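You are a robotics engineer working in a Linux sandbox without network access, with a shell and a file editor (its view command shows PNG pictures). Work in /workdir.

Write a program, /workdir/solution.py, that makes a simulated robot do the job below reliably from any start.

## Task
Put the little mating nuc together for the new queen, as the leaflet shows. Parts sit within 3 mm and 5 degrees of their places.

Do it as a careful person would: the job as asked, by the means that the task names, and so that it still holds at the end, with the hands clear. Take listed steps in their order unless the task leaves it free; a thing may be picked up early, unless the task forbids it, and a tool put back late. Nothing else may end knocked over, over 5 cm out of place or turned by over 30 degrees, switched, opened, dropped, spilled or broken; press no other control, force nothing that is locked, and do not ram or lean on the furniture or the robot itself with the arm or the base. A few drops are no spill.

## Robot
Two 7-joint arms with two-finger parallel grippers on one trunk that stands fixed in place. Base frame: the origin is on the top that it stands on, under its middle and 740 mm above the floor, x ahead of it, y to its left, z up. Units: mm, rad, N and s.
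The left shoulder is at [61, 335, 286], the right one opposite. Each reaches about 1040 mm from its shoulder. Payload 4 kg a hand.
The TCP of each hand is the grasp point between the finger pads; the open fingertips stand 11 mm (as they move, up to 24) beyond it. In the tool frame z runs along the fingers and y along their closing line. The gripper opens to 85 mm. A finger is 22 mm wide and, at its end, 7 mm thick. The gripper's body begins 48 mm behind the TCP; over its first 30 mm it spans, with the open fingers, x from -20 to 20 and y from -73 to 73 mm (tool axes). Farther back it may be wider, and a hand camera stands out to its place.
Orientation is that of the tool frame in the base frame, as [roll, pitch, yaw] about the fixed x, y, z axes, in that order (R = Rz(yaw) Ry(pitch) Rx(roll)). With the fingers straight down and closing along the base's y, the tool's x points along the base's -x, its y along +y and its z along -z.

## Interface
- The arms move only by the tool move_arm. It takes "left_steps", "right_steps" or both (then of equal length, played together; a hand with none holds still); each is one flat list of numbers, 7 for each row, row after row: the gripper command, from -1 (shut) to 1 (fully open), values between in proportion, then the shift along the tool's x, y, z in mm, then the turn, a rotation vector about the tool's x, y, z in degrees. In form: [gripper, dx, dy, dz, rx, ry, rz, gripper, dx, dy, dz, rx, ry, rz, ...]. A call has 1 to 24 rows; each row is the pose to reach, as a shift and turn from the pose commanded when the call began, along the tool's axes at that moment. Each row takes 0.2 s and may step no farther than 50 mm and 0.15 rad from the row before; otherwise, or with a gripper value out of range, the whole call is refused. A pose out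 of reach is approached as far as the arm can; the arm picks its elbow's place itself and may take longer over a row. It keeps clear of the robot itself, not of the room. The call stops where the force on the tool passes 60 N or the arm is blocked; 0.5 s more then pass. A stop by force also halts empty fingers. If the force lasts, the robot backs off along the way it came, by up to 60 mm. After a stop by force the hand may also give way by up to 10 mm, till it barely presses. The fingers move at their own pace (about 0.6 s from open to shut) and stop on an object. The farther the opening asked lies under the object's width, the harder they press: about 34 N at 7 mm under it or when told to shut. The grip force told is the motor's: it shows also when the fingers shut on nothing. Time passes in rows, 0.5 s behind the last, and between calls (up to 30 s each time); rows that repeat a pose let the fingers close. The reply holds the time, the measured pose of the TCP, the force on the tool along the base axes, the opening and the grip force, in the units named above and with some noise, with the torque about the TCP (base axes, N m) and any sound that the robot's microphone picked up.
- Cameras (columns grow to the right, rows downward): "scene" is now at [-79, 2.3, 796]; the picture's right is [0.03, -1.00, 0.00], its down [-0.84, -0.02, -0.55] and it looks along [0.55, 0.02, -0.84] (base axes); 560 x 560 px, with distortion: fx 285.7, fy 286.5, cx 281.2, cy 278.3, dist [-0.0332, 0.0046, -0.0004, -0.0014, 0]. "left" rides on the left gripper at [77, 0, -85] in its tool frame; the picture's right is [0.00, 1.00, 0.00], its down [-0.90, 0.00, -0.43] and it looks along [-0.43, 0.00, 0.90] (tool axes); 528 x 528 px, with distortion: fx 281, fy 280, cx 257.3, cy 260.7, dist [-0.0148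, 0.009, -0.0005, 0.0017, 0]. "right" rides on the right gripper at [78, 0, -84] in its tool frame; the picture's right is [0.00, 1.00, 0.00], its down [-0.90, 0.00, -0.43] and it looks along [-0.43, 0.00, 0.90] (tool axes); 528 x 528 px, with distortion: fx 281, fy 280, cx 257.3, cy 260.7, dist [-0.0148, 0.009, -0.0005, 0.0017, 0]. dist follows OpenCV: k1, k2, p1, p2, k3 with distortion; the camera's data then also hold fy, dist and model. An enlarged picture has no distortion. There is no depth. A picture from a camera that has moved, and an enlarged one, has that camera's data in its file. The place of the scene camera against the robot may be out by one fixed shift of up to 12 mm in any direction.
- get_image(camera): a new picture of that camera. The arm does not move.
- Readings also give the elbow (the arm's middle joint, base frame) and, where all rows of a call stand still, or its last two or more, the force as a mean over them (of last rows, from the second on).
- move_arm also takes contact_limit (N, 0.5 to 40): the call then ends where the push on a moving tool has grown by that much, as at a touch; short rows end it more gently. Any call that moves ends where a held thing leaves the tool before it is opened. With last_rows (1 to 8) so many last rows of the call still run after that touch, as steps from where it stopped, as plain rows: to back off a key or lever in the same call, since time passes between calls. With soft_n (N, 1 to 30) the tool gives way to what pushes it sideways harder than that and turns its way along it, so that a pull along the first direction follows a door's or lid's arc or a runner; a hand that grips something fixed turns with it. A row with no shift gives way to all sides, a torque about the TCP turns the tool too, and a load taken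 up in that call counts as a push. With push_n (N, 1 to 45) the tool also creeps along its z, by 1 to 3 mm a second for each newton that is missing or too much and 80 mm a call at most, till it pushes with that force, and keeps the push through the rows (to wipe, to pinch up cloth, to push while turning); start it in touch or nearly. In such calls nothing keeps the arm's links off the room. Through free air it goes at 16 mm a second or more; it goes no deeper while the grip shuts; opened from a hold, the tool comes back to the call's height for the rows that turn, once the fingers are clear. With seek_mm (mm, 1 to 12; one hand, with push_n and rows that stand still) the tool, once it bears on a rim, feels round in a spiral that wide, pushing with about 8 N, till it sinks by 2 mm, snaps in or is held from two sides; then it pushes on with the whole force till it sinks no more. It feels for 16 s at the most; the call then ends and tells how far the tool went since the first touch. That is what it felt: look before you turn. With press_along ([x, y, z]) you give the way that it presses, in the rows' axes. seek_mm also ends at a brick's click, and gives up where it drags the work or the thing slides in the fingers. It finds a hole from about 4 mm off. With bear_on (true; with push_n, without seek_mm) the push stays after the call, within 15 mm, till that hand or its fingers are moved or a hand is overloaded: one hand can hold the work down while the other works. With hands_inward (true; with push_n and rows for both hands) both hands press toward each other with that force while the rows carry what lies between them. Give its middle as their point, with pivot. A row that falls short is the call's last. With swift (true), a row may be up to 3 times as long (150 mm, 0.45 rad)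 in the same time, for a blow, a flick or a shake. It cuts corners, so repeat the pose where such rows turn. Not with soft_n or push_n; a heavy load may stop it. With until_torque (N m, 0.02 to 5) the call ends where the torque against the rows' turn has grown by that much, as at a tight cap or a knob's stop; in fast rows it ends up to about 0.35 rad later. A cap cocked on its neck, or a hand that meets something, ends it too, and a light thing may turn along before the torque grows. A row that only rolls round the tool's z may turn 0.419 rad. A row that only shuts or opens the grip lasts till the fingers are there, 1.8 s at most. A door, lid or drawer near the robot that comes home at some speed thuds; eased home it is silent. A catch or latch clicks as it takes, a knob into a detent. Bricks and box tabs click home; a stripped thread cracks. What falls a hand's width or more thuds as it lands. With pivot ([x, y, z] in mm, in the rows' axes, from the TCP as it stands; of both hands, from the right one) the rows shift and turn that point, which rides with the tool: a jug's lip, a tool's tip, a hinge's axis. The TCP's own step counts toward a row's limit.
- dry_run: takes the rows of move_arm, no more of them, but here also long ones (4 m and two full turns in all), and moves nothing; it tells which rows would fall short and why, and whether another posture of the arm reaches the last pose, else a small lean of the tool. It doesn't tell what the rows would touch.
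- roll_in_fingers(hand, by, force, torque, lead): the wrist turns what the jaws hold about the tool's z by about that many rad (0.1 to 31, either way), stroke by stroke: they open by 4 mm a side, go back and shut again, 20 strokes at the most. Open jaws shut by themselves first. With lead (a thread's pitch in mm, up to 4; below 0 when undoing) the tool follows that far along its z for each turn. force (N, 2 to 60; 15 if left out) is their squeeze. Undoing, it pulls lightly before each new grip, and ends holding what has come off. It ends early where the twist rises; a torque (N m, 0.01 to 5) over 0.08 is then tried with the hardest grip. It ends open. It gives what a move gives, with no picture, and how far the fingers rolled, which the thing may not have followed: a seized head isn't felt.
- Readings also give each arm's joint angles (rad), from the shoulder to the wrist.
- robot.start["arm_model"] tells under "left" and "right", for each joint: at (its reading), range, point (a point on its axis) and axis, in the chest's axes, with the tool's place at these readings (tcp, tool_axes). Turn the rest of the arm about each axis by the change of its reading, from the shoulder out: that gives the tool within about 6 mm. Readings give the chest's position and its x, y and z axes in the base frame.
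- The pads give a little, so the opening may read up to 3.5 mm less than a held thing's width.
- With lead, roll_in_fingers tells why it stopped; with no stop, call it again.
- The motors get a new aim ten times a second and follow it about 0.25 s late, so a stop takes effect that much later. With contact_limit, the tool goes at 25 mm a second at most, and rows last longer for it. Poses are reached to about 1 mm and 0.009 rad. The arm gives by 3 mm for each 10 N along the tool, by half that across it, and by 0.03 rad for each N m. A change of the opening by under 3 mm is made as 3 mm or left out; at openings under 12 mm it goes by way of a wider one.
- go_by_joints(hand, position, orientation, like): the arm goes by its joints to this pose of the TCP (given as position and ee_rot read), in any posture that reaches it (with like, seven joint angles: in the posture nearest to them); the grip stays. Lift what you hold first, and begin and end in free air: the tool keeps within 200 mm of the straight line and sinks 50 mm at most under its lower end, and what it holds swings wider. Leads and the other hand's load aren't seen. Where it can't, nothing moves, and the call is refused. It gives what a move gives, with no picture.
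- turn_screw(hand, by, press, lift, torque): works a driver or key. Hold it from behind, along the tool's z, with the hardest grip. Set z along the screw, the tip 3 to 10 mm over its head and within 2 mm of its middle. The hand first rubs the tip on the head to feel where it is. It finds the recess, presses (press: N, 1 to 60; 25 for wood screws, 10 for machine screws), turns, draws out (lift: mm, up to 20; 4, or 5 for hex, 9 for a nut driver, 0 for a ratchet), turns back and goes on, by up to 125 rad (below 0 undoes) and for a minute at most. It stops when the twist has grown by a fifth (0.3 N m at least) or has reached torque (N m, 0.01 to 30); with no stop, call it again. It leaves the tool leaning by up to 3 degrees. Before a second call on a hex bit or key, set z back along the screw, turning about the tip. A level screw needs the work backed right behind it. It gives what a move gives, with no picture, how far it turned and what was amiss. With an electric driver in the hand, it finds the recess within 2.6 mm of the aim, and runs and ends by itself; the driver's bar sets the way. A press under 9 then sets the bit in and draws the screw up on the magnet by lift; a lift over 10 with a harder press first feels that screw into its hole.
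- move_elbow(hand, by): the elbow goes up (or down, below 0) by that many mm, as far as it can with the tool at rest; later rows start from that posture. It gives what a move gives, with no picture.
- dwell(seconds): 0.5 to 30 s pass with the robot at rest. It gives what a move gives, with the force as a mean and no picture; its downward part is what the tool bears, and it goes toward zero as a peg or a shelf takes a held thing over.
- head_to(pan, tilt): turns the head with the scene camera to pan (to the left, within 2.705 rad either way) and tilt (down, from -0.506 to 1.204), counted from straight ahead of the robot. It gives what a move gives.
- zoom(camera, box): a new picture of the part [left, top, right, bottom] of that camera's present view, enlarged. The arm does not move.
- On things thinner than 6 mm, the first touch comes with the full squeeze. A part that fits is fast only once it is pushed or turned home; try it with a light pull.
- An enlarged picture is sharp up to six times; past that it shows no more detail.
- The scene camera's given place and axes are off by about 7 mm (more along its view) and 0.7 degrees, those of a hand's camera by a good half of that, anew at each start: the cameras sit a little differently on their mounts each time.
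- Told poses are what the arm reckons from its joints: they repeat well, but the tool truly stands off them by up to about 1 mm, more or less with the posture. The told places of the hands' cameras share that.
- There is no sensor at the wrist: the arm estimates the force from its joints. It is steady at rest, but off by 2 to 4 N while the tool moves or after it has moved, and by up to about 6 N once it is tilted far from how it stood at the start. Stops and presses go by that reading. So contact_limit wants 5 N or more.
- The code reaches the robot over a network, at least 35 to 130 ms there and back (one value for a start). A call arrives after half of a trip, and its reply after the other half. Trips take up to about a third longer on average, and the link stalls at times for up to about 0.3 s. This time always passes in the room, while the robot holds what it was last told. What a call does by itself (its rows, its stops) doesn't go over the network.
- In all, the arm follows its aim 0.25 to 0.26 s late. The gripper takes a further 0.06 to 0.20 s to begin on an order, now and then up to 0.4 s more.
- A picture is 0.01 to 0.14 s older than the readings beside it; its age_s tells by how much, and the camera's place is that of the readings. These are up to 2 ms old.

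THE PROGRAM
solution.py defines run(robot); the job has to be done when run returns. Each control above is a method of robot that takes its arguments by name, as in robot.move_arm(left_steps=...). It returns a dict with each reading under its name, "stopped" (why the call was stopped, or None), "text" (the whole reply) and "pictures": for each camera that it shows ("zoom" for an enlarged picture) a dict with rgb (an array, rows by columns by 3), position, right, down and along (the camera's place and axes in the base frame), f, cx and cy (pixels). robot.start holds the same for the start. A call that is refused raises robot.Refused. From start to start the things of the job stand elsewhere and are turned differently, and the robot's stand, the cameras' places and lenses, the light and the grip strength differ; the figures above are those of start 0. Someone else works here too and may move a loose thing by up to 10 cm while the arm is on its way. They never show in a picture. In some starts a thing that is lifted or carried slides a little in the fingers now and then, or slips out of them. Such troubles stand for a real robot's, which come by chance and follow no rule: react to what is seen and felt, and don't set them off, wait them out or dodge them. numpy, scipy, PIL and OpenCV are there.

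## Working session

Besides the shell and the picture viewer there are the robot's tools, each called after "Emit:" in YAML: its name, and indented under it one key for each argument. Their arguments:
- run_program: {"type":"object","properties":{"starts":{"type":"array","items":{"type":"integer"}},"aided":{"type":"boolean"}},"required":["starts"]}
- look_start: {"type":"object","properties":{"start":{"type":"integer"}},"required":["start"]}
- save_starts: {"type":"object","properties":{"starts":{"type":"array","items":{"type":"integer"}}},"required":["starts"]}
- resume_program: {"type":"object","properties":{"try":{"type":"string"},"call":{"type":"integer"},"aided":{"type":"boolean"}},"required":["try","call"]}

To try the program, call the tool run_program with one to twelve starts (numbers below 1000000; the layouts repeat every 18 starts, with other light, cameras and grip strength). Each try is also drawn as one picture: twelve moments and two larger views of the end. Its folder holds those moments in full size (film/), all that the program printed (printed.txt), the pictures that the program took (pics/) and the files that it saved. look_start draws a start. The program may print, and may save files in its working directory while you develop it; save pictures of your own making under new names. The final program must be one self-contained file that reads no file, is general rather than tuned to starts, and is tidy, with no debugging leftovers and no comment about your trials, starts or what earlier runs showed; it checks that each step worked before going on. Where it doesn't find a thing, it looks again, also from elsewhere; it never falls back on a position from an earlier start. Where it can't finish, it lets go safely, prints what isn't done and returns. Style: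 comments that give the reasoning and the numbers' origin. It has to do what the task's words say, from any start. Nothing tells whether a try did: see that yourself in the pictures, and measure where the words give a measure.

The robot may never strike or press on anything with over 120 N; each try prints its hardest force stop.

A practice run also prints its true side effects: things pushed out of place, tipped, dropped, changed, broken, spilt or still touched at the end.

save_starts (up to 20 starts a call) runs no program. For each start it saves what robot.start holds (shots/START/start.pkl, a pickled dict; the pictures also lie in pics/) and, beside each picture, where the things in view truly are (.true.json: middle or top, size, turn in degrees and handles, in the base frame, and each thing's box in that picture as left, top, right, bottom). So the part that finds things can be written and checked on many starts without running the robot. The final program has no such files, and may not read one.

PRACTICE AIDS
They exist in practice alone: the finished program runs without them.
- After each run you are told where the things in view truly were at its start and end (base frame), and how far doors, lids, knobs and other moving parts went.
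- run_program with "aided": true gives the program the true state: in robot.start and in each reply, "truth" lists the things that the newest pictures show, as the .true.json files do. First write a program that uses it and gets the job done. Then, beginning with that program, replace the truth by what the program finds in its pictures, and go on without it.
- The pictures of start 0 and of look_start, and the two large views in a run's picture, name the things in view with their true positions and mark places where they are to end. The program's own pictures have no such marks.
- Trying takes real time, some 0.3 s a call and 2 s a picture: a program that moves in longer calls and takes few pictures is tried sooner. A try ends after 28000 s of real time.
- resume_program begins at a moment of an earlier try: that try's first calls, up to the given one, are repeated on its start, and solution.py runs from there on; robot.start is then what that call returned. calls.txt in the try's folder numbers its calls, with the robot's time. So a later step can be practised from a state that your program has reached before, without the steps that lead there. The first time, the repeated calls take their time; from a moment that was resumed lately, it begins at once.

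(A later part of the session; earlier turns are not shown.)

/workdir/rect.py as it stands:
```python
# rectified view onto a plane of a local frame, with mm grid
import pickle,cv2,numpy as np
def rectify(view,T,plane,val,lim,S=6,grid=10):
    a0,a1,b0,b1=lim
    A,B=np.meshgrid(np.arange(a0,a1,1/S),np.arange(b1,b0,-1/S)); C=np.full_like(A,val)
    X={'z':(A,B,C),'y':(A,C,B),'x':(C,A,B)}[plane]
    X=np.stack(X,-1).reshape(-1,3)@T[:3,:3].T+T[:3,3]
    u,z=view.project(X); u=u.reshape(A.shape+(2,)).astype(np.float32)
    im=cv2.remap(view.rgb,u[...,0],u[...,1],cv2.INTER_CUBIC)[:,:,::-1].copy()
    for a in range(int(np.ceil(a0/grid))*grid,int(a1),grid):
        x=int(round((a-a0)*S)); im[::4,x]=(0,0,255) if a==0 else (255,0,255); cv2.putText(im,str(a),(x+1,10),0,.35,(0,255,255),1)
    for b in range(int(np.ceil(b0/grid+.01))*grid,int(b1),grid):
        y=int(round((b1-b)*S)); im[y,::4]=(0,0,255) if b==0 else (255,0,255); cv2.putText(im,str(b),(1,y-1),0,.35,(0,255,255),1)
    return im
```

```bash
cd /workdir && ls && wc -l src/*.py *.py
```

```text
body.pkl
cal1.pkl
cal13.pkl
cal2.pkl
cal4.pkl
cal7.pkl
col.pkl
data.py
dev.py
dimfit.py
lib0.py
lib1.py
m.png
mont.py
mos.py
pics
rect.py
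runs
shots
solution.py
src
start0
t1.py
t10.py
t2.py
t3.py
t4.py
t5.py
t6.py
t7.py
t8.py
t9.py
tab.py
    9 src/00_head.py
  225 src/a_geo.py
  121 src/b_parts.py
  255 src/c_view.py
   22 data.py
   38 dev.py
   46 dimfit.py
   62 lib0.py
   24 lib1.py
    7 mont.py
   13 mos.py
   14 rect.py
  125 solution.py
   13 t1.py
    8 t10.py
   28 t2.py
   11 t3.py
    6 t4.py
    6 t5.py
   11 t6.py
   47 t7.py
   42 t8.py
   17 t9.py
   15 tab.py
 1165 total
```

```bash
cd /workdir && cat src/00_head.py src/a_geo.py src/b_parts.py
```

```text
import itertools
from functools import cached_property, lru_cache

import cv2
import numpy as np
from scipy.spatial import ConvexHull
from scipy.spatial.transform import Rotation


# ---------------------------------------------------------------- poses (4 x 4 matrices, mm)

EX, EY, EZ = np.eye(3)


def unit(v):
    v = np.asarray(v, float)
    return v / (np.linalg.norm(v, axis=-1, keepdims=True) + 1e-12)


def pose(p=(0, 0, 0), R=None):
    T = np.eye(4)
    T[:3, 3] = p
    if R is not None:
        T[:3, :3] = R
    return T


def rot(vector):
    return cv2.Rodrigues(np.asarray(vector, float))[0]


def rotvec(R):
    return Rotation.from_matrix(R[:3, :3]).as_rotvec()


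def turn(axis, degrees):
    return pose(R=rot(unit(axis) * np.radians(degrees)))


def shift(x=0.0, y=0.0, z=0.0):
    return pose((x, y, z))


def inv(T):
    return pose(-T[:3, :3].T @ T[:3, 3], T[:3, :3].T)


def apply(T, points):
    return np.asarray(points) @ T[:3, :3].T + T[:3, 3]


def angle(A, B):
    """Degrees between the orientations of two poses."""
    return np.degrees(np.arccos(np.clip((np.sum(A[:3, :3] * B[:3, :3]) - 1) / 2, -1, 1)))


def apart(A, B):
    return np.linalg.norm(A[:3, 3] - B[:3, 3])


def heading(T):
    return np.degrees(np.arctan2(T[1, 0], T[0, 0]))


def tilt(T):
    return np.degrees(np.arccos(np.clip(T[2, 2], -1, 1)))


def nudged(T, step):
    """T shifted by step[:3] and turned about its own origin by step[3:], both in the parent's axes."""
    return pose(T[:3, 3] + step[:3], rot(step[3:]) @ T[:3, :3])


def step_between(A, B):
    return np.concatenate([B[:3, 3] - A[:3, 3], rotvec(B[:3, :3] @ A[:3, :3].T)])


# ---------------------------------------------------------------- shapes made of convex solids

class Solid:
    """A convex solid between two matching polygons; round ones show no creases along their side."""

    def __init__(self, low, high, colour, round_=False):
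        self.low, self.high = np.array(low, float), np.array(high, float)
        self.colour, self.round = colour, round_
        self.corners = np.vstack([self.low, self.high])
        middle = self.corners.mean(0)
        anchors = np.vstack([self.low, self.low[:1], self.high[:1]])
        cap = np.cross(self.low[1] - self.low[0], self.low[2] - self.low[1])
        normals = unit(np.vstack([np.cross(np.roll(self.low, -1, 0) - self.low, self.high - self.low), cap, cap]))
        self.normals = normals * np.sign(np.sum(normals * (anchors - middle), 1))[:, None]
        self.offsets = np.sum(self.normals * anchors, 1)

    def edges(self):
        """Each edge as (start, end, normal of one face, normal of the other, is it a crease)."""
        n, N = len(self.low), self.normals
        for i in range(n):
            j = (i + 1) % n
            yield self.low[i], self.low[j], N[i], N[n], True
            yield self.high[i], self.high[j], N[i], N[n + 1], True
            yield self.low[i], self.high[i], N[i], N[i - 1], not self.round

    def skin(self, gap):
        """Points spread over the faces, about gap apart, and the normal at each."""
        def spread(length):
            count = max(1, int(round(length / gap)))
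            return (np.arange(count) + 0.5) / count

        n, points, normals = len(self.low), [], []
        for i in range(n):
            a, b, c, d = self.low[i], self.low[(i + 1) % n], self.high[i], self.high[(i + 1) % n]
            side = np.linalg.norm(b - a)
            if self.round and i % max(1, int(gap / side)):
                continue
            for u in spread(side):
                for v in spread(np.linalg.norm(c - a)):
                    points.append((a + u * (b - a)) * (1 - v) + (c + u * (d - c)) * v)
                    normals.append(self.normals[i])
        for ring, normal in ((self.low, self.normals[n]), (self.high, self.normals[n + 1])):
            e1 = unit(ring[1] - ring[0])
            e2 = np.cross(normal, e1)
            u, v = (ring - ring[0]) @ e1, (ring - ring[0]) @ e2
            for a in u.min() + spread(np.ptp(u)) * np.ptp(u):
                for b in v.min() + spread(np.ptp(v)) * np.ptp(v):
                    p = ring[0] + a * e1 + b * e2
                    if np.all(self.normals @ p - self.offsets < 1e-6):
                        points.append(p)
                        normals.append(normal)
        return np.array(points), np.array(normals)


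def box(x0, x1, y0, y1, z0, z1, colour=None):
    ring = [(x0, y0), (x1, y0), (x1, y1), (x0, y1)]
    return Solid([(x, y, z0) for x, y in ring], [(x, y, z1) for x, y in ring], colour)


def cone(r0, r1, z0, z1, colour=None, x=0.0, y=0.0, sides=24):
    a = np.arange(sides) * 2 * np.pi / sides
    low, high = ([(x + r * np.cos(t), y + r * np.sin(t), z) for t in a] for r, z in ((r0, z0), (r1, z1)))
    return Solid(low, high, colour, round_=True)


class Shape:
    """A union of solids, with sample points along its edges and over its skin."""

    def __init__(self, solids, gap=3.0, holes=(), clear=False):
        self.solids, self.gap, self.holes, self.clear = solids, gap, holes, clear
        self.normals = np.vstack([s.normals for s in solids]).astype(np.float32)
        self.offsets = np.concatenate([s.offsets for s in solids]).astype(np.float32)
        self.firsts = np.cumsum([0] + [len(s.offsets) for s in solids[:-1]])
        self.corners = np.vstack([s.corners for s in solids])
        self.low, self.high = self.corners.min(0), self.corners.max(0)
        self.middle = (self.low + self.high) / 2
        self.radius = np.linalg.norm(self.corners - self.middle, axis=1).max()

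    def distances(self, points):
        """For each point and solid: how far outside the point is (a lower bound; below 0 inside)."""
        return np.maximum.reduceat(points.astype(np.float32) @ self.normals.T - self.offsets, self.firsts, axis=1)

    def distance(self, points):
        return self.distances(points).min(1)

    def entries(self, starts, ends, inset=0.0):
        """For each line and solid: at which share of the line it enters the solid, or inf."""
        first = np.atleast_2d(starts).astype(np.float32) @ self.normals.T - self.offsets + np.float32(inset)
        rate = ends.astype(np.float32) @ self.normals.T - self.offsets + np.float32(inset) - first
        rate[np.abs(rate) < 1e-6] = 1e-6
        cross = -first / rate
        enter = np.maximum(np.maximum.reduceat(np.where(rate < 0, cross, 0), self.firsts, axis=1), 0)
        leave = np.minimum(np.minimum.reduceat(np.where(rate > 0, cross, 1), self.firsts, axis=1), 1)
        return np.where(enter < leave, enter, np.inf)

    def hides(self, eye, points, inset=0.15):
        """Which of the points does the shape hide from the eye?"""
        return self.entries(eye, points, inset).min(1) < np.inf

    def colour_on(self, starts, ends):
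        """The number of the first colour that each line meets, or -1."""
        entries = self.entries(starts, ends)
        numbers = np.array([COLOUR_NUMBER[s.colour] for s in self.solids])
        return np.where(entries.min(1) < np.inf, numbers[entries.argmin(1)], -1)

    @cached_property
    def edges(self):
        """Samples along the edges, without the seams where solids of one colour join."""
        rows = []
        for solid in self.solids:
            for a, b, n1, n2, crease in solid.edges():
                count = max(1, int(round(np.linalg.norm(b - a) / self.gap)))
                rows += [(a + (k + 0.5) / count * (b - a), unit(b - a), n1, n2, crease, solid.colour)
                         for k in range(count)]
        points, along, n1, n2, crease, colour = (np.array(c) for c in zip(*rows))
        alike = colour[:, None] == np.array([s.colour for s in self.solids])
        keep = self.distance(points) > -0.05
        for side in (n1 - 0.5 * n2, n2 - 0.5 * n1):
            keep &= ~np.any((self.distances(points + 0.3 * side) < 0) & alike, axis=1) | ~crease
        edges = dict(points=points[keep], along=along[keep], n1=n1[keep], n2=n2[keep], crease=crease[keep],
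                     colour=colour[keep])
        for x, y, z, r in self.holes:
            a = np.linspace(0, 2 * np.pi, int(4 * np.pi * r / self.gap), endpoint=False)
            out = np.c_[np.cos(a), np.sin(a), 0 * a]
            ring = dict(points=(x, y, z) + r * out, along=np.cross(EZ, out), n1=np.tile(EZ, (len(a), 1)), n2=-out,
                        crease=np.ones(len(a), bool), colour=np.full(len(a), self.solids[0].colour))
            edges = {key: np.concatenate([edges[key], ring[key]]) for key in edges}
        return edges

    @cached_property
    def skin(self):
        """Samples over the faces that are open to the air."""
        parts = [s.skin(2 * self.gap) for s in self.solids]
        points, normals = (np.vstack(c) for c in zip(*parts))
        colour = np.concatenate([[COLOUR_NUMBER[s.colour]] * len(p) for s, (p, _) in zip(self.solids, parts)])
        keep = self.distance(points + 0.3 * normals) > 0
        return dict(points=points[keep], normals=normals[keep], colour=colour[keep])

    @cached_property
    def probes(self):
        """Points enough to tell whether the shape touches something."""
        edge = self.edges["points"]
        return np.vstack([self.corners, edge[::max(1, len(edge) // 200)]])

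    @cached_property
    def rests(self):
        """The turns in which the shape can lie on a flat top."""
        weight = self.skin["points"].mean(0)
        turns = []
        for plane in np.unique(np.round(ConvexHull(self.corners).equations, 4), axis=0):
            R = Rotation.align_vectors([-EZ], [plane[:3]])[0].as_matrix()
            foot = self.corners[self.corners @ plane[:3] + plane[3] > -0.1] @ R.T
            if cv2.pointPolygonTest(cv2.convexHull(foot[:, :2].astype(np.float32)), tuple(R[:2] @ weight), True) > 1:
                turns.append(R)
        return np.array(turns)


# ---------------------------------------------------------------- the parts
# Sizes in mm, measured in close pictures. Each part's origin is the middle of its underside as it stands in the nuc.

# A colour is: log(red / green) and log(blue / green), both against the board's grey mat, the spread of each, and the
# range of the mean log level from deep shade to full light. "lit" is the same stuff on a face that is open to the sky.
COLOURS = {
    "mat": (0.00, 0.00, 0.045, 0.04, 3.9, 4.95), "rack": (0.33, -0.10, 0.16, 0.09, 2.8, 4.5),
    "blue": (-0.08, 0.06, 0.05, 0.045, 4.2, 5.6), "blue lit": (-0.07, 0.06, 0.04, 0.04, 5.15, 5.6),
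    "white": (0.09, -0.02, 0.05, 0.06, 4.6, 5.7), "white lit": (0.09, -0.01, 0.045, 0.04, 5.2, 5.7),
    "paper": (0.12, -0.07, 0.05, 0.07, 4.4, 5.6), "steel": (0.05, -0.02, 0.09, 0.09, 3.9, 5.5),
    "wood": (0.31, -0.33, 0.08, 0.09, 3.7, 5.4), "handle": (0.38, -0.35, 0.06, 0.08, 4.3, 5.3),
    "cork": (0.32, -0.34, 0.06, 0.07, 4.1, 5.3), "fondant": (0.18, -0.23, 0.05, 0.07, 4.0, 5.2),
    "comb": (0.34, -0.88, 0.11, 0.22, 3.6, 5.1), "yellow": (0.25, -1.15, 0.09, 0.32, 3.8, 5.4),
    "red": (1.03, -0.06, 0.22, 0.11, 3.5, 5.2), "green": (-0.50, -0.35, 0.18, 0.10, 3.4, 5.1),
    "orange": (0.62, -0.85, 0.12, 0.24, 3.9, 5.2), "black": (0.04, 0.03, 0.10, 0.08, 2.0, 4.35),
    "clear": (0.01, 0.02, 0.11, 0.11, 4.5, 5.6),
}
COLOUR_NUMBER = {name: i for i, name in enumerate(COLOURS)}
COLOUR_TABLE = np.array(list(COLOURS.values()), np.float32)

MAT = 9.0  # the top of the board's mat
NOTCHES = (-72, -36, 0)  # along the body, for the frames
GROOVE = 26.1  # for the excluder
CHANNEL = 48  # to either side, on the outer wall, for the slides
FEED_HOLE, CELL_HOLE = 63, -18  # along the crown board


def prism(ring, axis, a, b, colour=None):
    """A polygon, given in the two other axes, drawn out along an axis from a to b."""
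    return Solid(np.insert(np.array(ring, float), axis, a, 1), np.insert(np.array(ring, float), axis, b, 1), colour)


def body_shape():
    solids = [box(-94, 94, -54, 54, 0, 12, "wood")]
    for s in (1, -1):
        solids += [box(-108, 108, s * 61, s * 68, 0, 107, "blue"), box(s * 101, s * 108, -61, 61, 0, 107, "blue"),
                   box(-101, 101, s * 54, s * 61, 0, 85, "blue"), box(s * 94, s * 101, -54, 54, 0, 85, "blue"),
                   box(s * 94, s * 101, -61, 61, 85, 99, "wood"),
                   box(s * CHANNEL - 25, s * CHANNEL + 25, -75.6, -68, 4, 8, "steel")]
        for a, b in zip([-94] + [x + 6.75 for x in NOTCHES], [x - 6.75 for x in NOTCHES] + [94]):
            tooth = [(a, 85), (b, 85), (b, 96), (b - 2 * (b < 94), 99), (a + 2 * (a > -94), 99), (a, 96)]
            solids.append(prism(tooth, 1, s * 54, s * 61, "steel"))
        for k in (1, -1):
            solids += [box(GROOVE + k * 2.25, GROOVE + k * 6.1, s * 48, s * 54, 12, 84.5, "wood"),
                       box(s * CHANNEL + k * 25, s * CHANNEL + k * 29, -75.6, -68, 4, 49, "steel"),
                       box(s * CHANNEL + k * 19, s * CHANNEL + k * 25, -75.6, -72.6, 8, 49, "steel")]
    return Shape(solids, 4)


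def board_shape():
    """The board that the parts are laid out on, with its racks."""
    solids = [box(-430, 430, -160, 160, 0, 8.5, "wood"), box(-423, 423, -153, 153, 8.5, MAT, "mat"),
              cone(16.2, 16.2, MAT, 31, "rack", 50, -120), cone(21.2, 21.2, MAT, 31, "rack", 118, -120)]
    for s in (1, -1):
        solids += [box(x + s * 5.2, x + s * 12.2, -122, -28, MAT, 25, "rack") for x in (-175, -233, -291)]
        solids += [box(x - 23, x + 23, -115 + s * 2.2, -115 + s * 10, MAT, 28, "rack") for x in (-95, -20)]
        solids += [box(-349 + s * 2, -349 + s * 9, -115, -35, MAT, 25, "rack"),
                   box(275 + s * 66.8, 275 + s * 73.2, -143, -33, MAT, 19, "rack")]
    return Shape(solids, 8)


def slide_shape(colour):
    return Shape([box(-24, 24, -1.5, 1.5, 0, 74, colour), box(-8, 8, -22.5, -1.5, 58, 74, colour)], 2)


BODY, BOARD = body_shape(), board_shape()
LEAFLET = Shape([prism([(-96, 1), (-94, 0), (41, 264), (39, 265)], 0, -210, 210, "paper"),
                 box(-168, 168, -96, 96, 0, 2, "paper")], 10)
FRAME = Shape([box(-6, 6, -60, 60, 66, 78, "wood"), box(-4.5, 4.5, -44, 44, 0, 7, "wood"),
               box(-2, 2, -44, 44, 7, 66, "comb"), *(box(-4.5, 4.5, s * 44, s * 50, 0, 66, "wood") for s in (1, -1))])
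EXCLUDER = Shape([box(-1.5, 1.5, -53, 53, 0, 85, "yellow"), box(-6, 6, -29.5, 29.5, 73, 85, "yellow")])
FEEDER = Shape([box(-25, 25, -49, 49, 0, 37, "fondant"), box(-25, 25, -6, 6, 62, 74, "white"),
                *(box(s * 25, s * 28, -52, 52, 0, 74, "white") for s in (1, -1)),
                *(box(-25, 25, s * 49, s * 52, 0, 74, "white") for s in (1, -1))])
RED, GREEN = slide_shape("red"), slide_shape("green")
CROWN = Shape([box(-100, 100, -60, 60, 0, 3, "clear"), cone(7.5, 7.5, 3, 17, "black", 20)], 4,
              holes=[(CELL_HOLE, 0, 3, 8), (FEED_HOLE, 0, 3, 13)], clear=True)
PLUG = Shape([cone(4, 7, 0, 8, "orange"), cone(7, 7, 8, 19, "orange"), cone(12, 12, 19, 33, "orange")], 2)
CORK = Shape([cone(11, 12, 0, 9, "cork"), cone(17, 17, 9, 22, "cork")], 2)
ROOF = Shape([box(-115, 115, -75, 75, 0, 32.5, "white"), box(-40, 40, -7, 7, 32.5, 52.5, "handle")], 5)


# ---------------------------------------------------------------- the gripper

def fingertip(opening):
    """How far the fingertips stand beyond the TCP: 11 mm when open, and they swing on links of 57.5 mm."""
    return 11 + np.sqrt(57.5 ** 2 - (37 - (85 - opening) / 2) ** 2) - 44


@lru_cache(None)
def gripper_shape(opening, whole=True):
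    """The gripper in its tool frame, as the other hand's camera shows it; not whole: what its own camera sees."""
    w, tip = opening / 2, fingertip(opening)
    solids = []
    for s in (1, -1):
        for half, ring in ((11, [(0, 0), (6.5, 0), (6.5, -39), (0, -39)]),
                           (8, [(6.5, -7), (12.5, -7), (27, -39), (6.5, -39)]),
                           (14.5, [(0, -39), (27, -39), (33, -52), (33, -60), (0, -60)])):
            solids.append(prism([(s * (w + y), tip + z) for y, z in ring], 0, -half, half))
    links = [(w + 33, tip - 60), (max(w + 34, 68), -68), (max(w + 33, 68), -95)]
    solids.append(prism(links + [(-y, z) for y, z in links[::-1]], 0, -20, 20))
    if whole:
        solids += [cone(41, 41, -185, -90, sides=12), box(-54, -28, -17, 17, -122, -75),
                   box(38, 96, -21, 21, -122, -77), box(0, 74, -46, 46, -182, -143)]
    return Shape(solids)


@lru_cache(None)
def gripper_probes(opening):
    """Points over the gripper, and the room that each wants: none at the fingers, more where the model is coarse."""
    points, room = [], []
    for i, solid in enumerate(gripper_shape(opening).solids):
        gap, wanted = (4, 0) if i in (0, 3) else (7, 0) if i < 6 else (14, 2) if i == 6 else (22, 8)
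        some = [a + (b - a) * np.linspace(0, 1, int(np.linalg.norm(b - a) / gap) + 2)[:-1, None]
                for a, b, *_ in solid.edges()]
        some = np.vstack(some + [solid.corners, solid.skin(1.5 * gap)[0]])
        points.append(some)
        room.append(np.full(len(some), wanted))
    return np.vstack(points), np.concatenate(room)
```

```bash
cd /workdir && cat src/c_view.py dev.py data.py
```

```text
# ---------------------------------------------------------------- pictures, and fitting shapes to their edges

class Thing:
    """A shape and its pose: in the base frame, or in the tool frame of the hand that holds it."""

    def __init__(self, shape, T=None, hand=None):
        self.shape, self.T, self.hand = shape, T, hand

    def at(self, T):
        return Thing(self.shape, T, self.hand)

    def place(self, tools):
        return self.T if self.hand is None else tools[self.hand] @ self.T


class Camera:
    """What is learnt about a camera: how it sits on its mount against what is told, and how it shows the mat."""

    def __init__(self, name):
        self.name, self.mount, self.cast = name, np.eye(4), np.array([-0.08, -0.04, 0], np.float32)


def sample(image, pixels):
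    pixels = pixels.astype(np.float32)
    return cv2.remap(image, pixels[..., 0], pixels[..., 1], cv2.INTER_LINEAR, borderMode=cv2.BORDER_CONSTANT)


def likeness(tints, numbers):
    """How much like the numbered colours these tints are, from 0 to 1."""
    u, v, spread_u, spread_v, low, high = np.moveaxis(COLOUR_TABLE[numbers], -1, 0)
    level = tints[..., 2]
    off = ((tints[..., 0] - u) / spread_u) ** 2 + ((tints[..., 1] - v) / spread_v) ** 2
    off += ((level - np.clip(level, low, high)) / 0.1) ** 2
    return 1 / (1 + (off / 4) ** 2)


class View:
    """A picture without distortion, with the hands' poses, their openings and the arms (as balls) at that time."""

    def __init__(self, picture, camera, tools=None, openings=None, balls=None):
        self.camera, self.tools, self.openings, self.balls = camera, tools or {}, openings, balls
        self.f, self.centre = picture["f"], np.array([picture["cx"], picture["cy"]]) - 0.5  # told from a pixel's corner
        self.rgb = np.ascontiguousarray(picture["rgb"])
        if "dist" in picture:
            K = np.array([[self.f, 0, self.centre[0]], [0, picture["fy"], self.centre[1]], [0, 0, 1]])
            square = K.copy()
            square[1, 1] = self.f
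            self.rgb = cv2.undistort(self.rgb, K, np.array(picture["dist"], float), None, square)
        axes = np.array([picture["right"], picture["down"], picture["along"]]).T
        self.told = pose(picture["position"], Rotation.from_matrix(axes).as_matrix())
        self.size = np.array(self.rgb.shape[1::-1])

    @property
    def T(self):
        return self.told @ self.camera.mount

    def project(self, points):
        T = self.T
        local = (points - T[:3, 3]) @ T[:3, :3]
        depth = np.maximum(local[..., 2], 1.0)
        return self.centre + self.f * local[..., :2] / depth[..., None], depth

    def contains(self, pixels):
        return np.all((pixels > 2) & (pixels < self.size - 3), axis=-1)

    def rays(self, pixels):
        local = np.concatenate([(pixels - self.centre) / self.f, np.ones(np.shape(pixels)[:-1] + (1,))], -1)
        return unit(local @ self.T[:3, :3].T)

    @cached_property
    def smooth(self):
        return cv2.GaussianBlur(self.rgb.astype(np.float32), (0, 0), 0.8)

    @cached_property
    def slopes(self):
        """Colour change per pixel, to the right and downward."""
        return cv2.Sobel(self.smooth, -1, 1, 0, scale=1 / 8), cv2.Sobel(self.smooth, -1, 0, 1, scale=1 / 8)

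    def tints(self, pixels=None):
        """The colours at these pixels (or at all), in the terms of COLOURS."""
        level = np.log((self.smooth if pixels is None else sample(self.smooth, pixels)) + 8)
        return level @ np.array([[1, 0, 1 / 3], [-1, -1, 1 / 3], [0, 1, 1 / 3]], np.float32) - self.camera.cast

    def grippers(self):
        return [Thing(gripper_shape(round(self.openings[h]), h != self.camera.name), T) for h, T in self.tools.items()]

    def hidden(self, points, things):
        """Which points (base frame) lie behind one of these things or behind the robot?"""
        eye = self.T[:3, 3]
        way = points - eye

        def passes(centres, radii):
            nearest = np.clip(way @ (centres - eye).T / np.sum(way * way, 1)[:, None], 0, 1)[..., None] * way[:, None]
            return np.any(np.linalg.norm(nearest - (centres - eye), axis=2) < radii, axis=1)

        hidden = np.zeros(len(points), bool) if self.balls is None else passes(self.balls[:, :3], self.balls[:, 3])
        # The gripper is taken 1 mm larger, so that its own edges are not mistaken for a part's.
        for thing, inset in [(t, 0.15) for t in things if not t.shape.clear] + [(g, -1.0) for g in self.grippers()]:
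            T = thing.place(self.tools)
            maybe = ~hidden & passes(apply(T, thing.shape.middle[None]), thing.shape.radius)
            if maybe.any():
                hidden[maybe] = thing.shape.hides(apply(inv(T), eye), apply(inv(T), points[maybe]), inset)
        return hidden

    def outline(self, thing, others):
        """Numbers of the thing's edge samples that this picture can show."""
        edges, T = thing.shape.edges, thing.place(self.tools)
        eye = apply(inv(T), self.T[:3, 3])
        to_eye = unit(eye - edges["points"])
        a, b = np.sum(to_eye * edges["n1"], 1), np.sum(to_eye * edges["n2"], 1)
        shown = (a * b < 0) | (edges["crease"] & (np.minimum(a, b) > 0))
        shown &= np.abs(np.sum(to_eye * edges["along"], 1)) < 0.97
        points = apply(T, edges["points"])
        numbers = np.flatnonzero(shown & self.contains(self.project(points)[0]))
        return numbers[~self.hidden(points[numbers], list(others)) & ~thing.shape.hides(eye, edges["points"][numbers])]

    def skin_tints(self, thing, others):
        """The tints at the thing's visible skin samples, and the colours that belong there."""
        skin, T = thing.shape.skin, thing.place(self.tools)
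        eye = apply(inv(T), self.T[:3, 3])
        points = apply(T, skin["points"])
        pixels = self.project(points)[0]
        facing = np.sum(skin["normals"] * unit(eye - skin["points"]), 1) > 0.15
        numbers = np.flatnonzero(facing & self.contains(pixels))
        numbers = numbers[::len(numbers) // 400 + 1]
        numbers = numbers[~self.hidden(points[numbers], others) & ~thing.shape.hides(eye, skin["points"][numbers])]
        if not len(numbers):
            return np.zeros((0, 3)), numbers
        return self.tints(pixels[numbers, None])[:, 0], skin["colour"][numbers]


class Match:
    """For each visible edge sample of a thing: the picture's four strongest edges that run beside it."""

    def __init__(self, view, thing, others, reach):
        self.view, self.thing = view, thing
        self.numbers = view.outline(thing, others)
        self.count = len(self.numbers)
        if not self.count:
            return
        edges, T = thing.shape.edges, thing.place(view.tools)
        self.points = edges["points"][self.numbers]
        world = apply(T, self.points)
        self.pixels, depth = view.project(world)
        along = unit(view.project(world + edges["along"][self.numbers] @ T[:3, :3].T)[0] - self.pixels)
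        self.across = along[:, ::-1] * (1, -1)
        self.mm = depth / view.f
        half = int(np.clip(reach / np.median(self.mm), 3, 60)) + 1
        line = self.pixels[:, None] + np.arange(-half, half + 1)[None, :, None] * self.across[:, None]
        gx, gy = (sum(sample(g, line + k * along[:, None]) for k in (-1.5, 0, 1.5)) / 3 for g in view.slopes)
        cx, cy = self.across.T[:, :, None, None].astype(np.float32)
        strength = np.linalg.norm(gx * cx + gy * cy, axis=2)
        slanted = np.linalg.norm(gy * cx - gx * cy, axis=2)
        before, here, after = strength[:, :-2], strength[:, 1:-1], strength[:, 2:]
        peaks = np.where((here >= before) & (here > after) & (slanted[:, 1:-1] < 0.6 * here), here, 0)
        peaks /= sample(view.smooth, line[:, 1:-1]).mean(2) + 25  # so that shade hides no edge
        best = np.argsort(-peaks, axis=1)[:, :4]
        before, here, after, peaks = (np.take_along_axis(a, best, 1) for a in (before, here, after, peaks))
        self.found = best + 1 - half + np.clip((after - before) / (2 * (2 * here - before - after) + 1e-9), -1, 1)
        # A slope of 0.012 a pixel is the grain of the pictures; from about 0.05 on an edge is beyond doubt.
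        self.trust = np.clip((peaks - 0.012) / 0.04, 0, 1) * (0.6 + 0.4 * peaks / (peaks[:, :1] + 1e-9))
        self.trust *= 0.1 + 0.9 * self.right_colours(T, depth)

    def right_colours(self, T, depth):
        """An edge counts where the part's colour lies on the part's side, and not beyond its outline."""
        view, shape = self.view, self.thing.shape
        eye, sides = view.T[:3, 3], (2, -2)
        ends = [eye + view.rays(self.pixels + k * self.across) * 3 * depth[:, None] for k in sides]
        wanted = [shape.colour_on(apply(inv(T), eye), apply(inv(T), e))[:, None] for e in ends]
        tints = [view.tints(self.pixels[:, None] + (self.found + k)[..., None] * self.across[:, None]) for k in sides]
        right = np.ones_like(self.found)
        for mine, opposite, tint, beyond in zip(wanted, wanted[::-1], tints, tints[::-1]):
            if shape.clear:  # a clear sheet lightens whatever lies behind it
                right *= np.where((mine == COLOUR_NUMBER["clear"]) & (opposite < 0), 0.3 + 0.7 * (
                    (tint[..., 2] > beyond[..., 2]) | (beyond[..., 2] > 5.1)), 1)
                continue
            outside = np.where(opposite < 0, 1, 1 - 0.6 * likeness(tint, opposite))
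            right *= np.where(mine < 0, outside, 0.15 + 0.85 * likeness(tint, mine))
        return right

    def misses(self, spread):
        """For each sample: mm from the model's edge to the likeliest edge of the picture, and its weight."""
        pixels = self.view.project(apply(self.thing.place(self.view.tools), self.points))[0]
        miss = (self.found - np.sum((pixels - self.pixels) * self.across, 1)[:, None]) * self.mm[:, None]
        spread = np.maximum(spread, 0.8 * self.mm)[:, None]
        weight = self.trust * np.exp(-0.5 * (miss / spread) ** 2)
        pick = np.arange(self.count), weight.argmax(1)
        return miss[pick], weight[pick]

    def gradients(self):
        """How the misses shrink with a step of the thing, and with a step of the camera on its mount."""
        view, thing = self.view, self.thing
        T, C = thing.place(view.tools), view.T
        world = apply(T, self.points)
        local = (world - C[:3, 3]) @ C[:3, :3]
        g = np.c_[self.across, -np.sum(self.across * local[:, :2], 1) / local[:, 2]]
        of_camera = -np.c_[g, np.cross(local, g)]
        parent = np.eye(3) if thing.hand is None else view.tools[thing.hand][:3, :3]
        g, lever = g @ C[:3, :3].T @ parent, (world - apply(T, thing.shape.middle)) @ parent
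        return np.c_[g, np.cross(lever, g)], of_camera


def fit(views, things, others=(), reaches=(6, 3, 1.5), priors=None, cameras=()):
    """Move the things, and the given cameras on their mounts, till the shapes' edges lie on the pictures' edges.

    reaches: how far off (mm) edges are sought, round by round. priors: for a thing, the pose that is expected and six
    standard deviations (mm and rad, about its middle).
    """
    priors = priors or {}
    size = 6 * (len(things) + len(cameras))
    middles = [pose(t.shape.middle) for t in things]
    for reach in reaches:
        matches = [(i, Match(view, thing, [t for t in (*things, *others) if t is not thing], reach))
                   for view in views for i, thing in enumerate(things)]
        for spread in reach * np.array([0.6, 0.45, 0.3, 0.2]):
            H, b = np.zeros((size, size)), np.zeros(size)
            for i, match in matches:
                if not match.count:
                    continue
                miss, weight = match.misses(spread)
                J = np.zeros((match.count, size))
                J[:, 6 * i:6 * i + 6], of_camera = match.gradients()
                if match.view.camera in cameras:
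                    k = 6 * (len(things) + cameras.index(match.view.camera))
                    J[:, k:k + 6] = of_camera
                # Neighbouring samples err together, so each counts for less than its own precision.
                weight = weight / (0.3 + 2 * match.mm + spread) ** 2
                H += J.T @ (J * weight[:, None])
                b += J.T @ (weight * miss)
            pulls = [(step_between(t.T @ m, priors[t][0] @ m), priors[t][1]) if t in priors
                     else (np.zeros(6), [10] * 3 + [0.2] * 3) for t, m in zip(things, middles)]
            # The task tells how far off the cameras are: about 4 mm and 0.4 degrees, the scene camera more.
            pulls += [(step_between(c.mount, np.eye(4)), np.repeat((10, 0.012) if c.name == "scene" else (3, 0.005), 3))
                      for c in cameras]
            for i, (pull, sigma) in enumerate(pulls):
                block = np.arange(6 * i, 6 * i + 6)
                H[block, block] += 1 / np.square(sigma)
                b[block] += pull / np.square(sigma)
            steps = np.linalg.solve(H, b).reshape(-1, 6)
            for thing, middle, step in zip(things, middles, steps):
                thing.T = nudged(thing.T @ middle, step) @ inv(middle)
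            for camera, step in zip(cameras, steps[len(things):]):
                camera.mount = camera.mount @ pose(step[:3], rot(step[3:]))


def agreement(views, thing, others=(), within=0.8):
    """How well the pictures bear a thing out, from 0 to 1: the share of its edge that is found (within so many mm)
    times the share of its skin that has the right colour. Ten samples' worth of doubt is added to each."""
    others = [t for t in others if t is not thing]
    matches = [Match(view, thing, others, 2 * within) for view in views]
    found = np.concatenate([m.misses(within)[1] for m in matches if m.count] + [np.zeros(10)])
    like = np.concatenate([likeness(*view.skin_tints(thing, others)) for view in views] + [np.full(10, 0.5)])
    return found.mean() * like.mean()


import glob,pickle,json,sys,os,time
exec(''.join(open(f).read() for f in sorted(glob.glob('/workdir/src/*.py'))))
from rect import rectify
def truth(s):
    seen={}
    for c in ['scene','left','right']:
        for t in json.load(open(f'/workdir/shots/{s%18}/pics/000_{c}.true.json'))['things']:
            seen[(t['name'],tuple(t['centre']))]=t
    return list(seen.values())
def oldview(path,cam,mounts):
    return View(pickle.load(open(path+'.pkl','rb')),mounts[cam])
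def overlay(v,things,others=(),scale=1):
    im=cv2.resize(v.rgb[:,:,::-1],None,fx=scale,fy=scale,interpolation=cv2.INTER_CUBIC)
    for t in things:
        n=v.outline(t,[o for o in (*things,*others) if o is not t])
        u=v.project(apply(t.place(v.tools),t.shape.edges['points'][n]))[0]
        for x,y in (u+.5)*scale-.5: cv2.circle(im,(int(x*16),int(y*16)),10,(255,0,255),-1,cv2.LINE_AA,4)
    return im
def montage(ims,n,name='/workdir/m.png'):
    h=max(i.shape[0] for i in ims); w=max(i.shape[1] for i in ims)
    ims=[cv2.copyMakeBorder(i,0,h-i.shape[0],0,w-i.shape[1],cv2.BORDER_CONSTANT) for i in ims]
    while len(ims)%n: ims.append(np.zeros_like(ims[0]))
    cv2.imwrite(name,np.vstack([np.hstack(ims[i:i+n]) for i in range(0,len(ims),n)]))
def fmt(T): return '(%.1f %.1f %.1f | %.2f %.2f %.2f)'%(*T[:3,3],*Rotation.from_matrix(T[:3,:3]).as_euler('xyz',degrees=True))
np.set_printoptions(precision=2,suppress=True,linewidth=160)
def tools_of(r):
    return {h:pose(r[h+'_position'],Rotation.from_euler('xyz',r[h+'_ee_rot']).as_matrix()) for h in ('left','right')},{h:r[h+'_opening'] for h in ('left','right')}
def pk2(path,mounts):
    pic,cam,r=pickle.load(open(path+'.pk2','rb'))
    v=View(pic,mounts[cam])
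    if cam!='scene':
        st=int(os.path.dirname(path).split('start')[1]); d=pickle.load(open(f'/workdir/shots/{st}/start.pkl','rb'))
        m0=inv(tools_of(d)[0][cam])@View(d['pictures'][cam],mounts[cam]).told
        v.tools={cam:v.told@inv(m0)}; v.openings={cam:85}
    v.reply=r; v.name=os.path.basename(path); return v
def newmounts(): return {c:Camera(c) for c in ('left','right','scene')}
def label(im,t):
    im=im.copy(); cv2.putText(im,t,(4,16),0,.55,(0,255,255),1); return im
from dimfit import *
def tpose(t,z):
    return shift(t['centre'][0],t['centre'][1],z)@turn(EZ,t['yaw'])
class D: pass
def load(s):
    o=D(); o.m=newmounts(); o.tr=truth(s); o.t={t['name']:t for t in o.tr}
    if s==1:
        o.V={}
        for f in glob.glob('runs/005_start1/*.pkl'):
            n=os.path.basename(f)[:-4]
            if n.endswith('_w'): continue
            o.V[n]=oldview(f[:-4],'right' if n[:2] in('fr','ex','fe') or n[:3]=='sl2' else 'left',o.m); o.V[n].name=n
    else: o.V={os.path.basename(f)[:-4]:pk2(f[:-4],o.m) for f in glob.glob(f'runs/006_start{s}/*.pk2')}
    if os.path.exists(f'cal{s}.pkl'): [setattr(o.m[c],'mount',M) for c,M in pickle.load(open(f'cal{s}.pkl','rb')).items()]
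    o.hv=[v for v in o.V.values() if v.camera.name!='scene']
    o.body=Thing(BODY,tpose(o.t['nuc body'],9)@shift(0,3.8,0))
    o.B=tpose(o.t['nuc board'],0)
    o.board=Thing(BOARD,o.B)
    for c in o.m.values():
        t=[a[b==0] for v in o.V.values() if v.camera is c for a,b in [v.skin_tints(o.board,[o.body])]]
        if t: t=np.vstack(t); t=t[likeness(t,0)>.05]; c.cast[:2]+=np.median(t,0)[:2]
    return o
```

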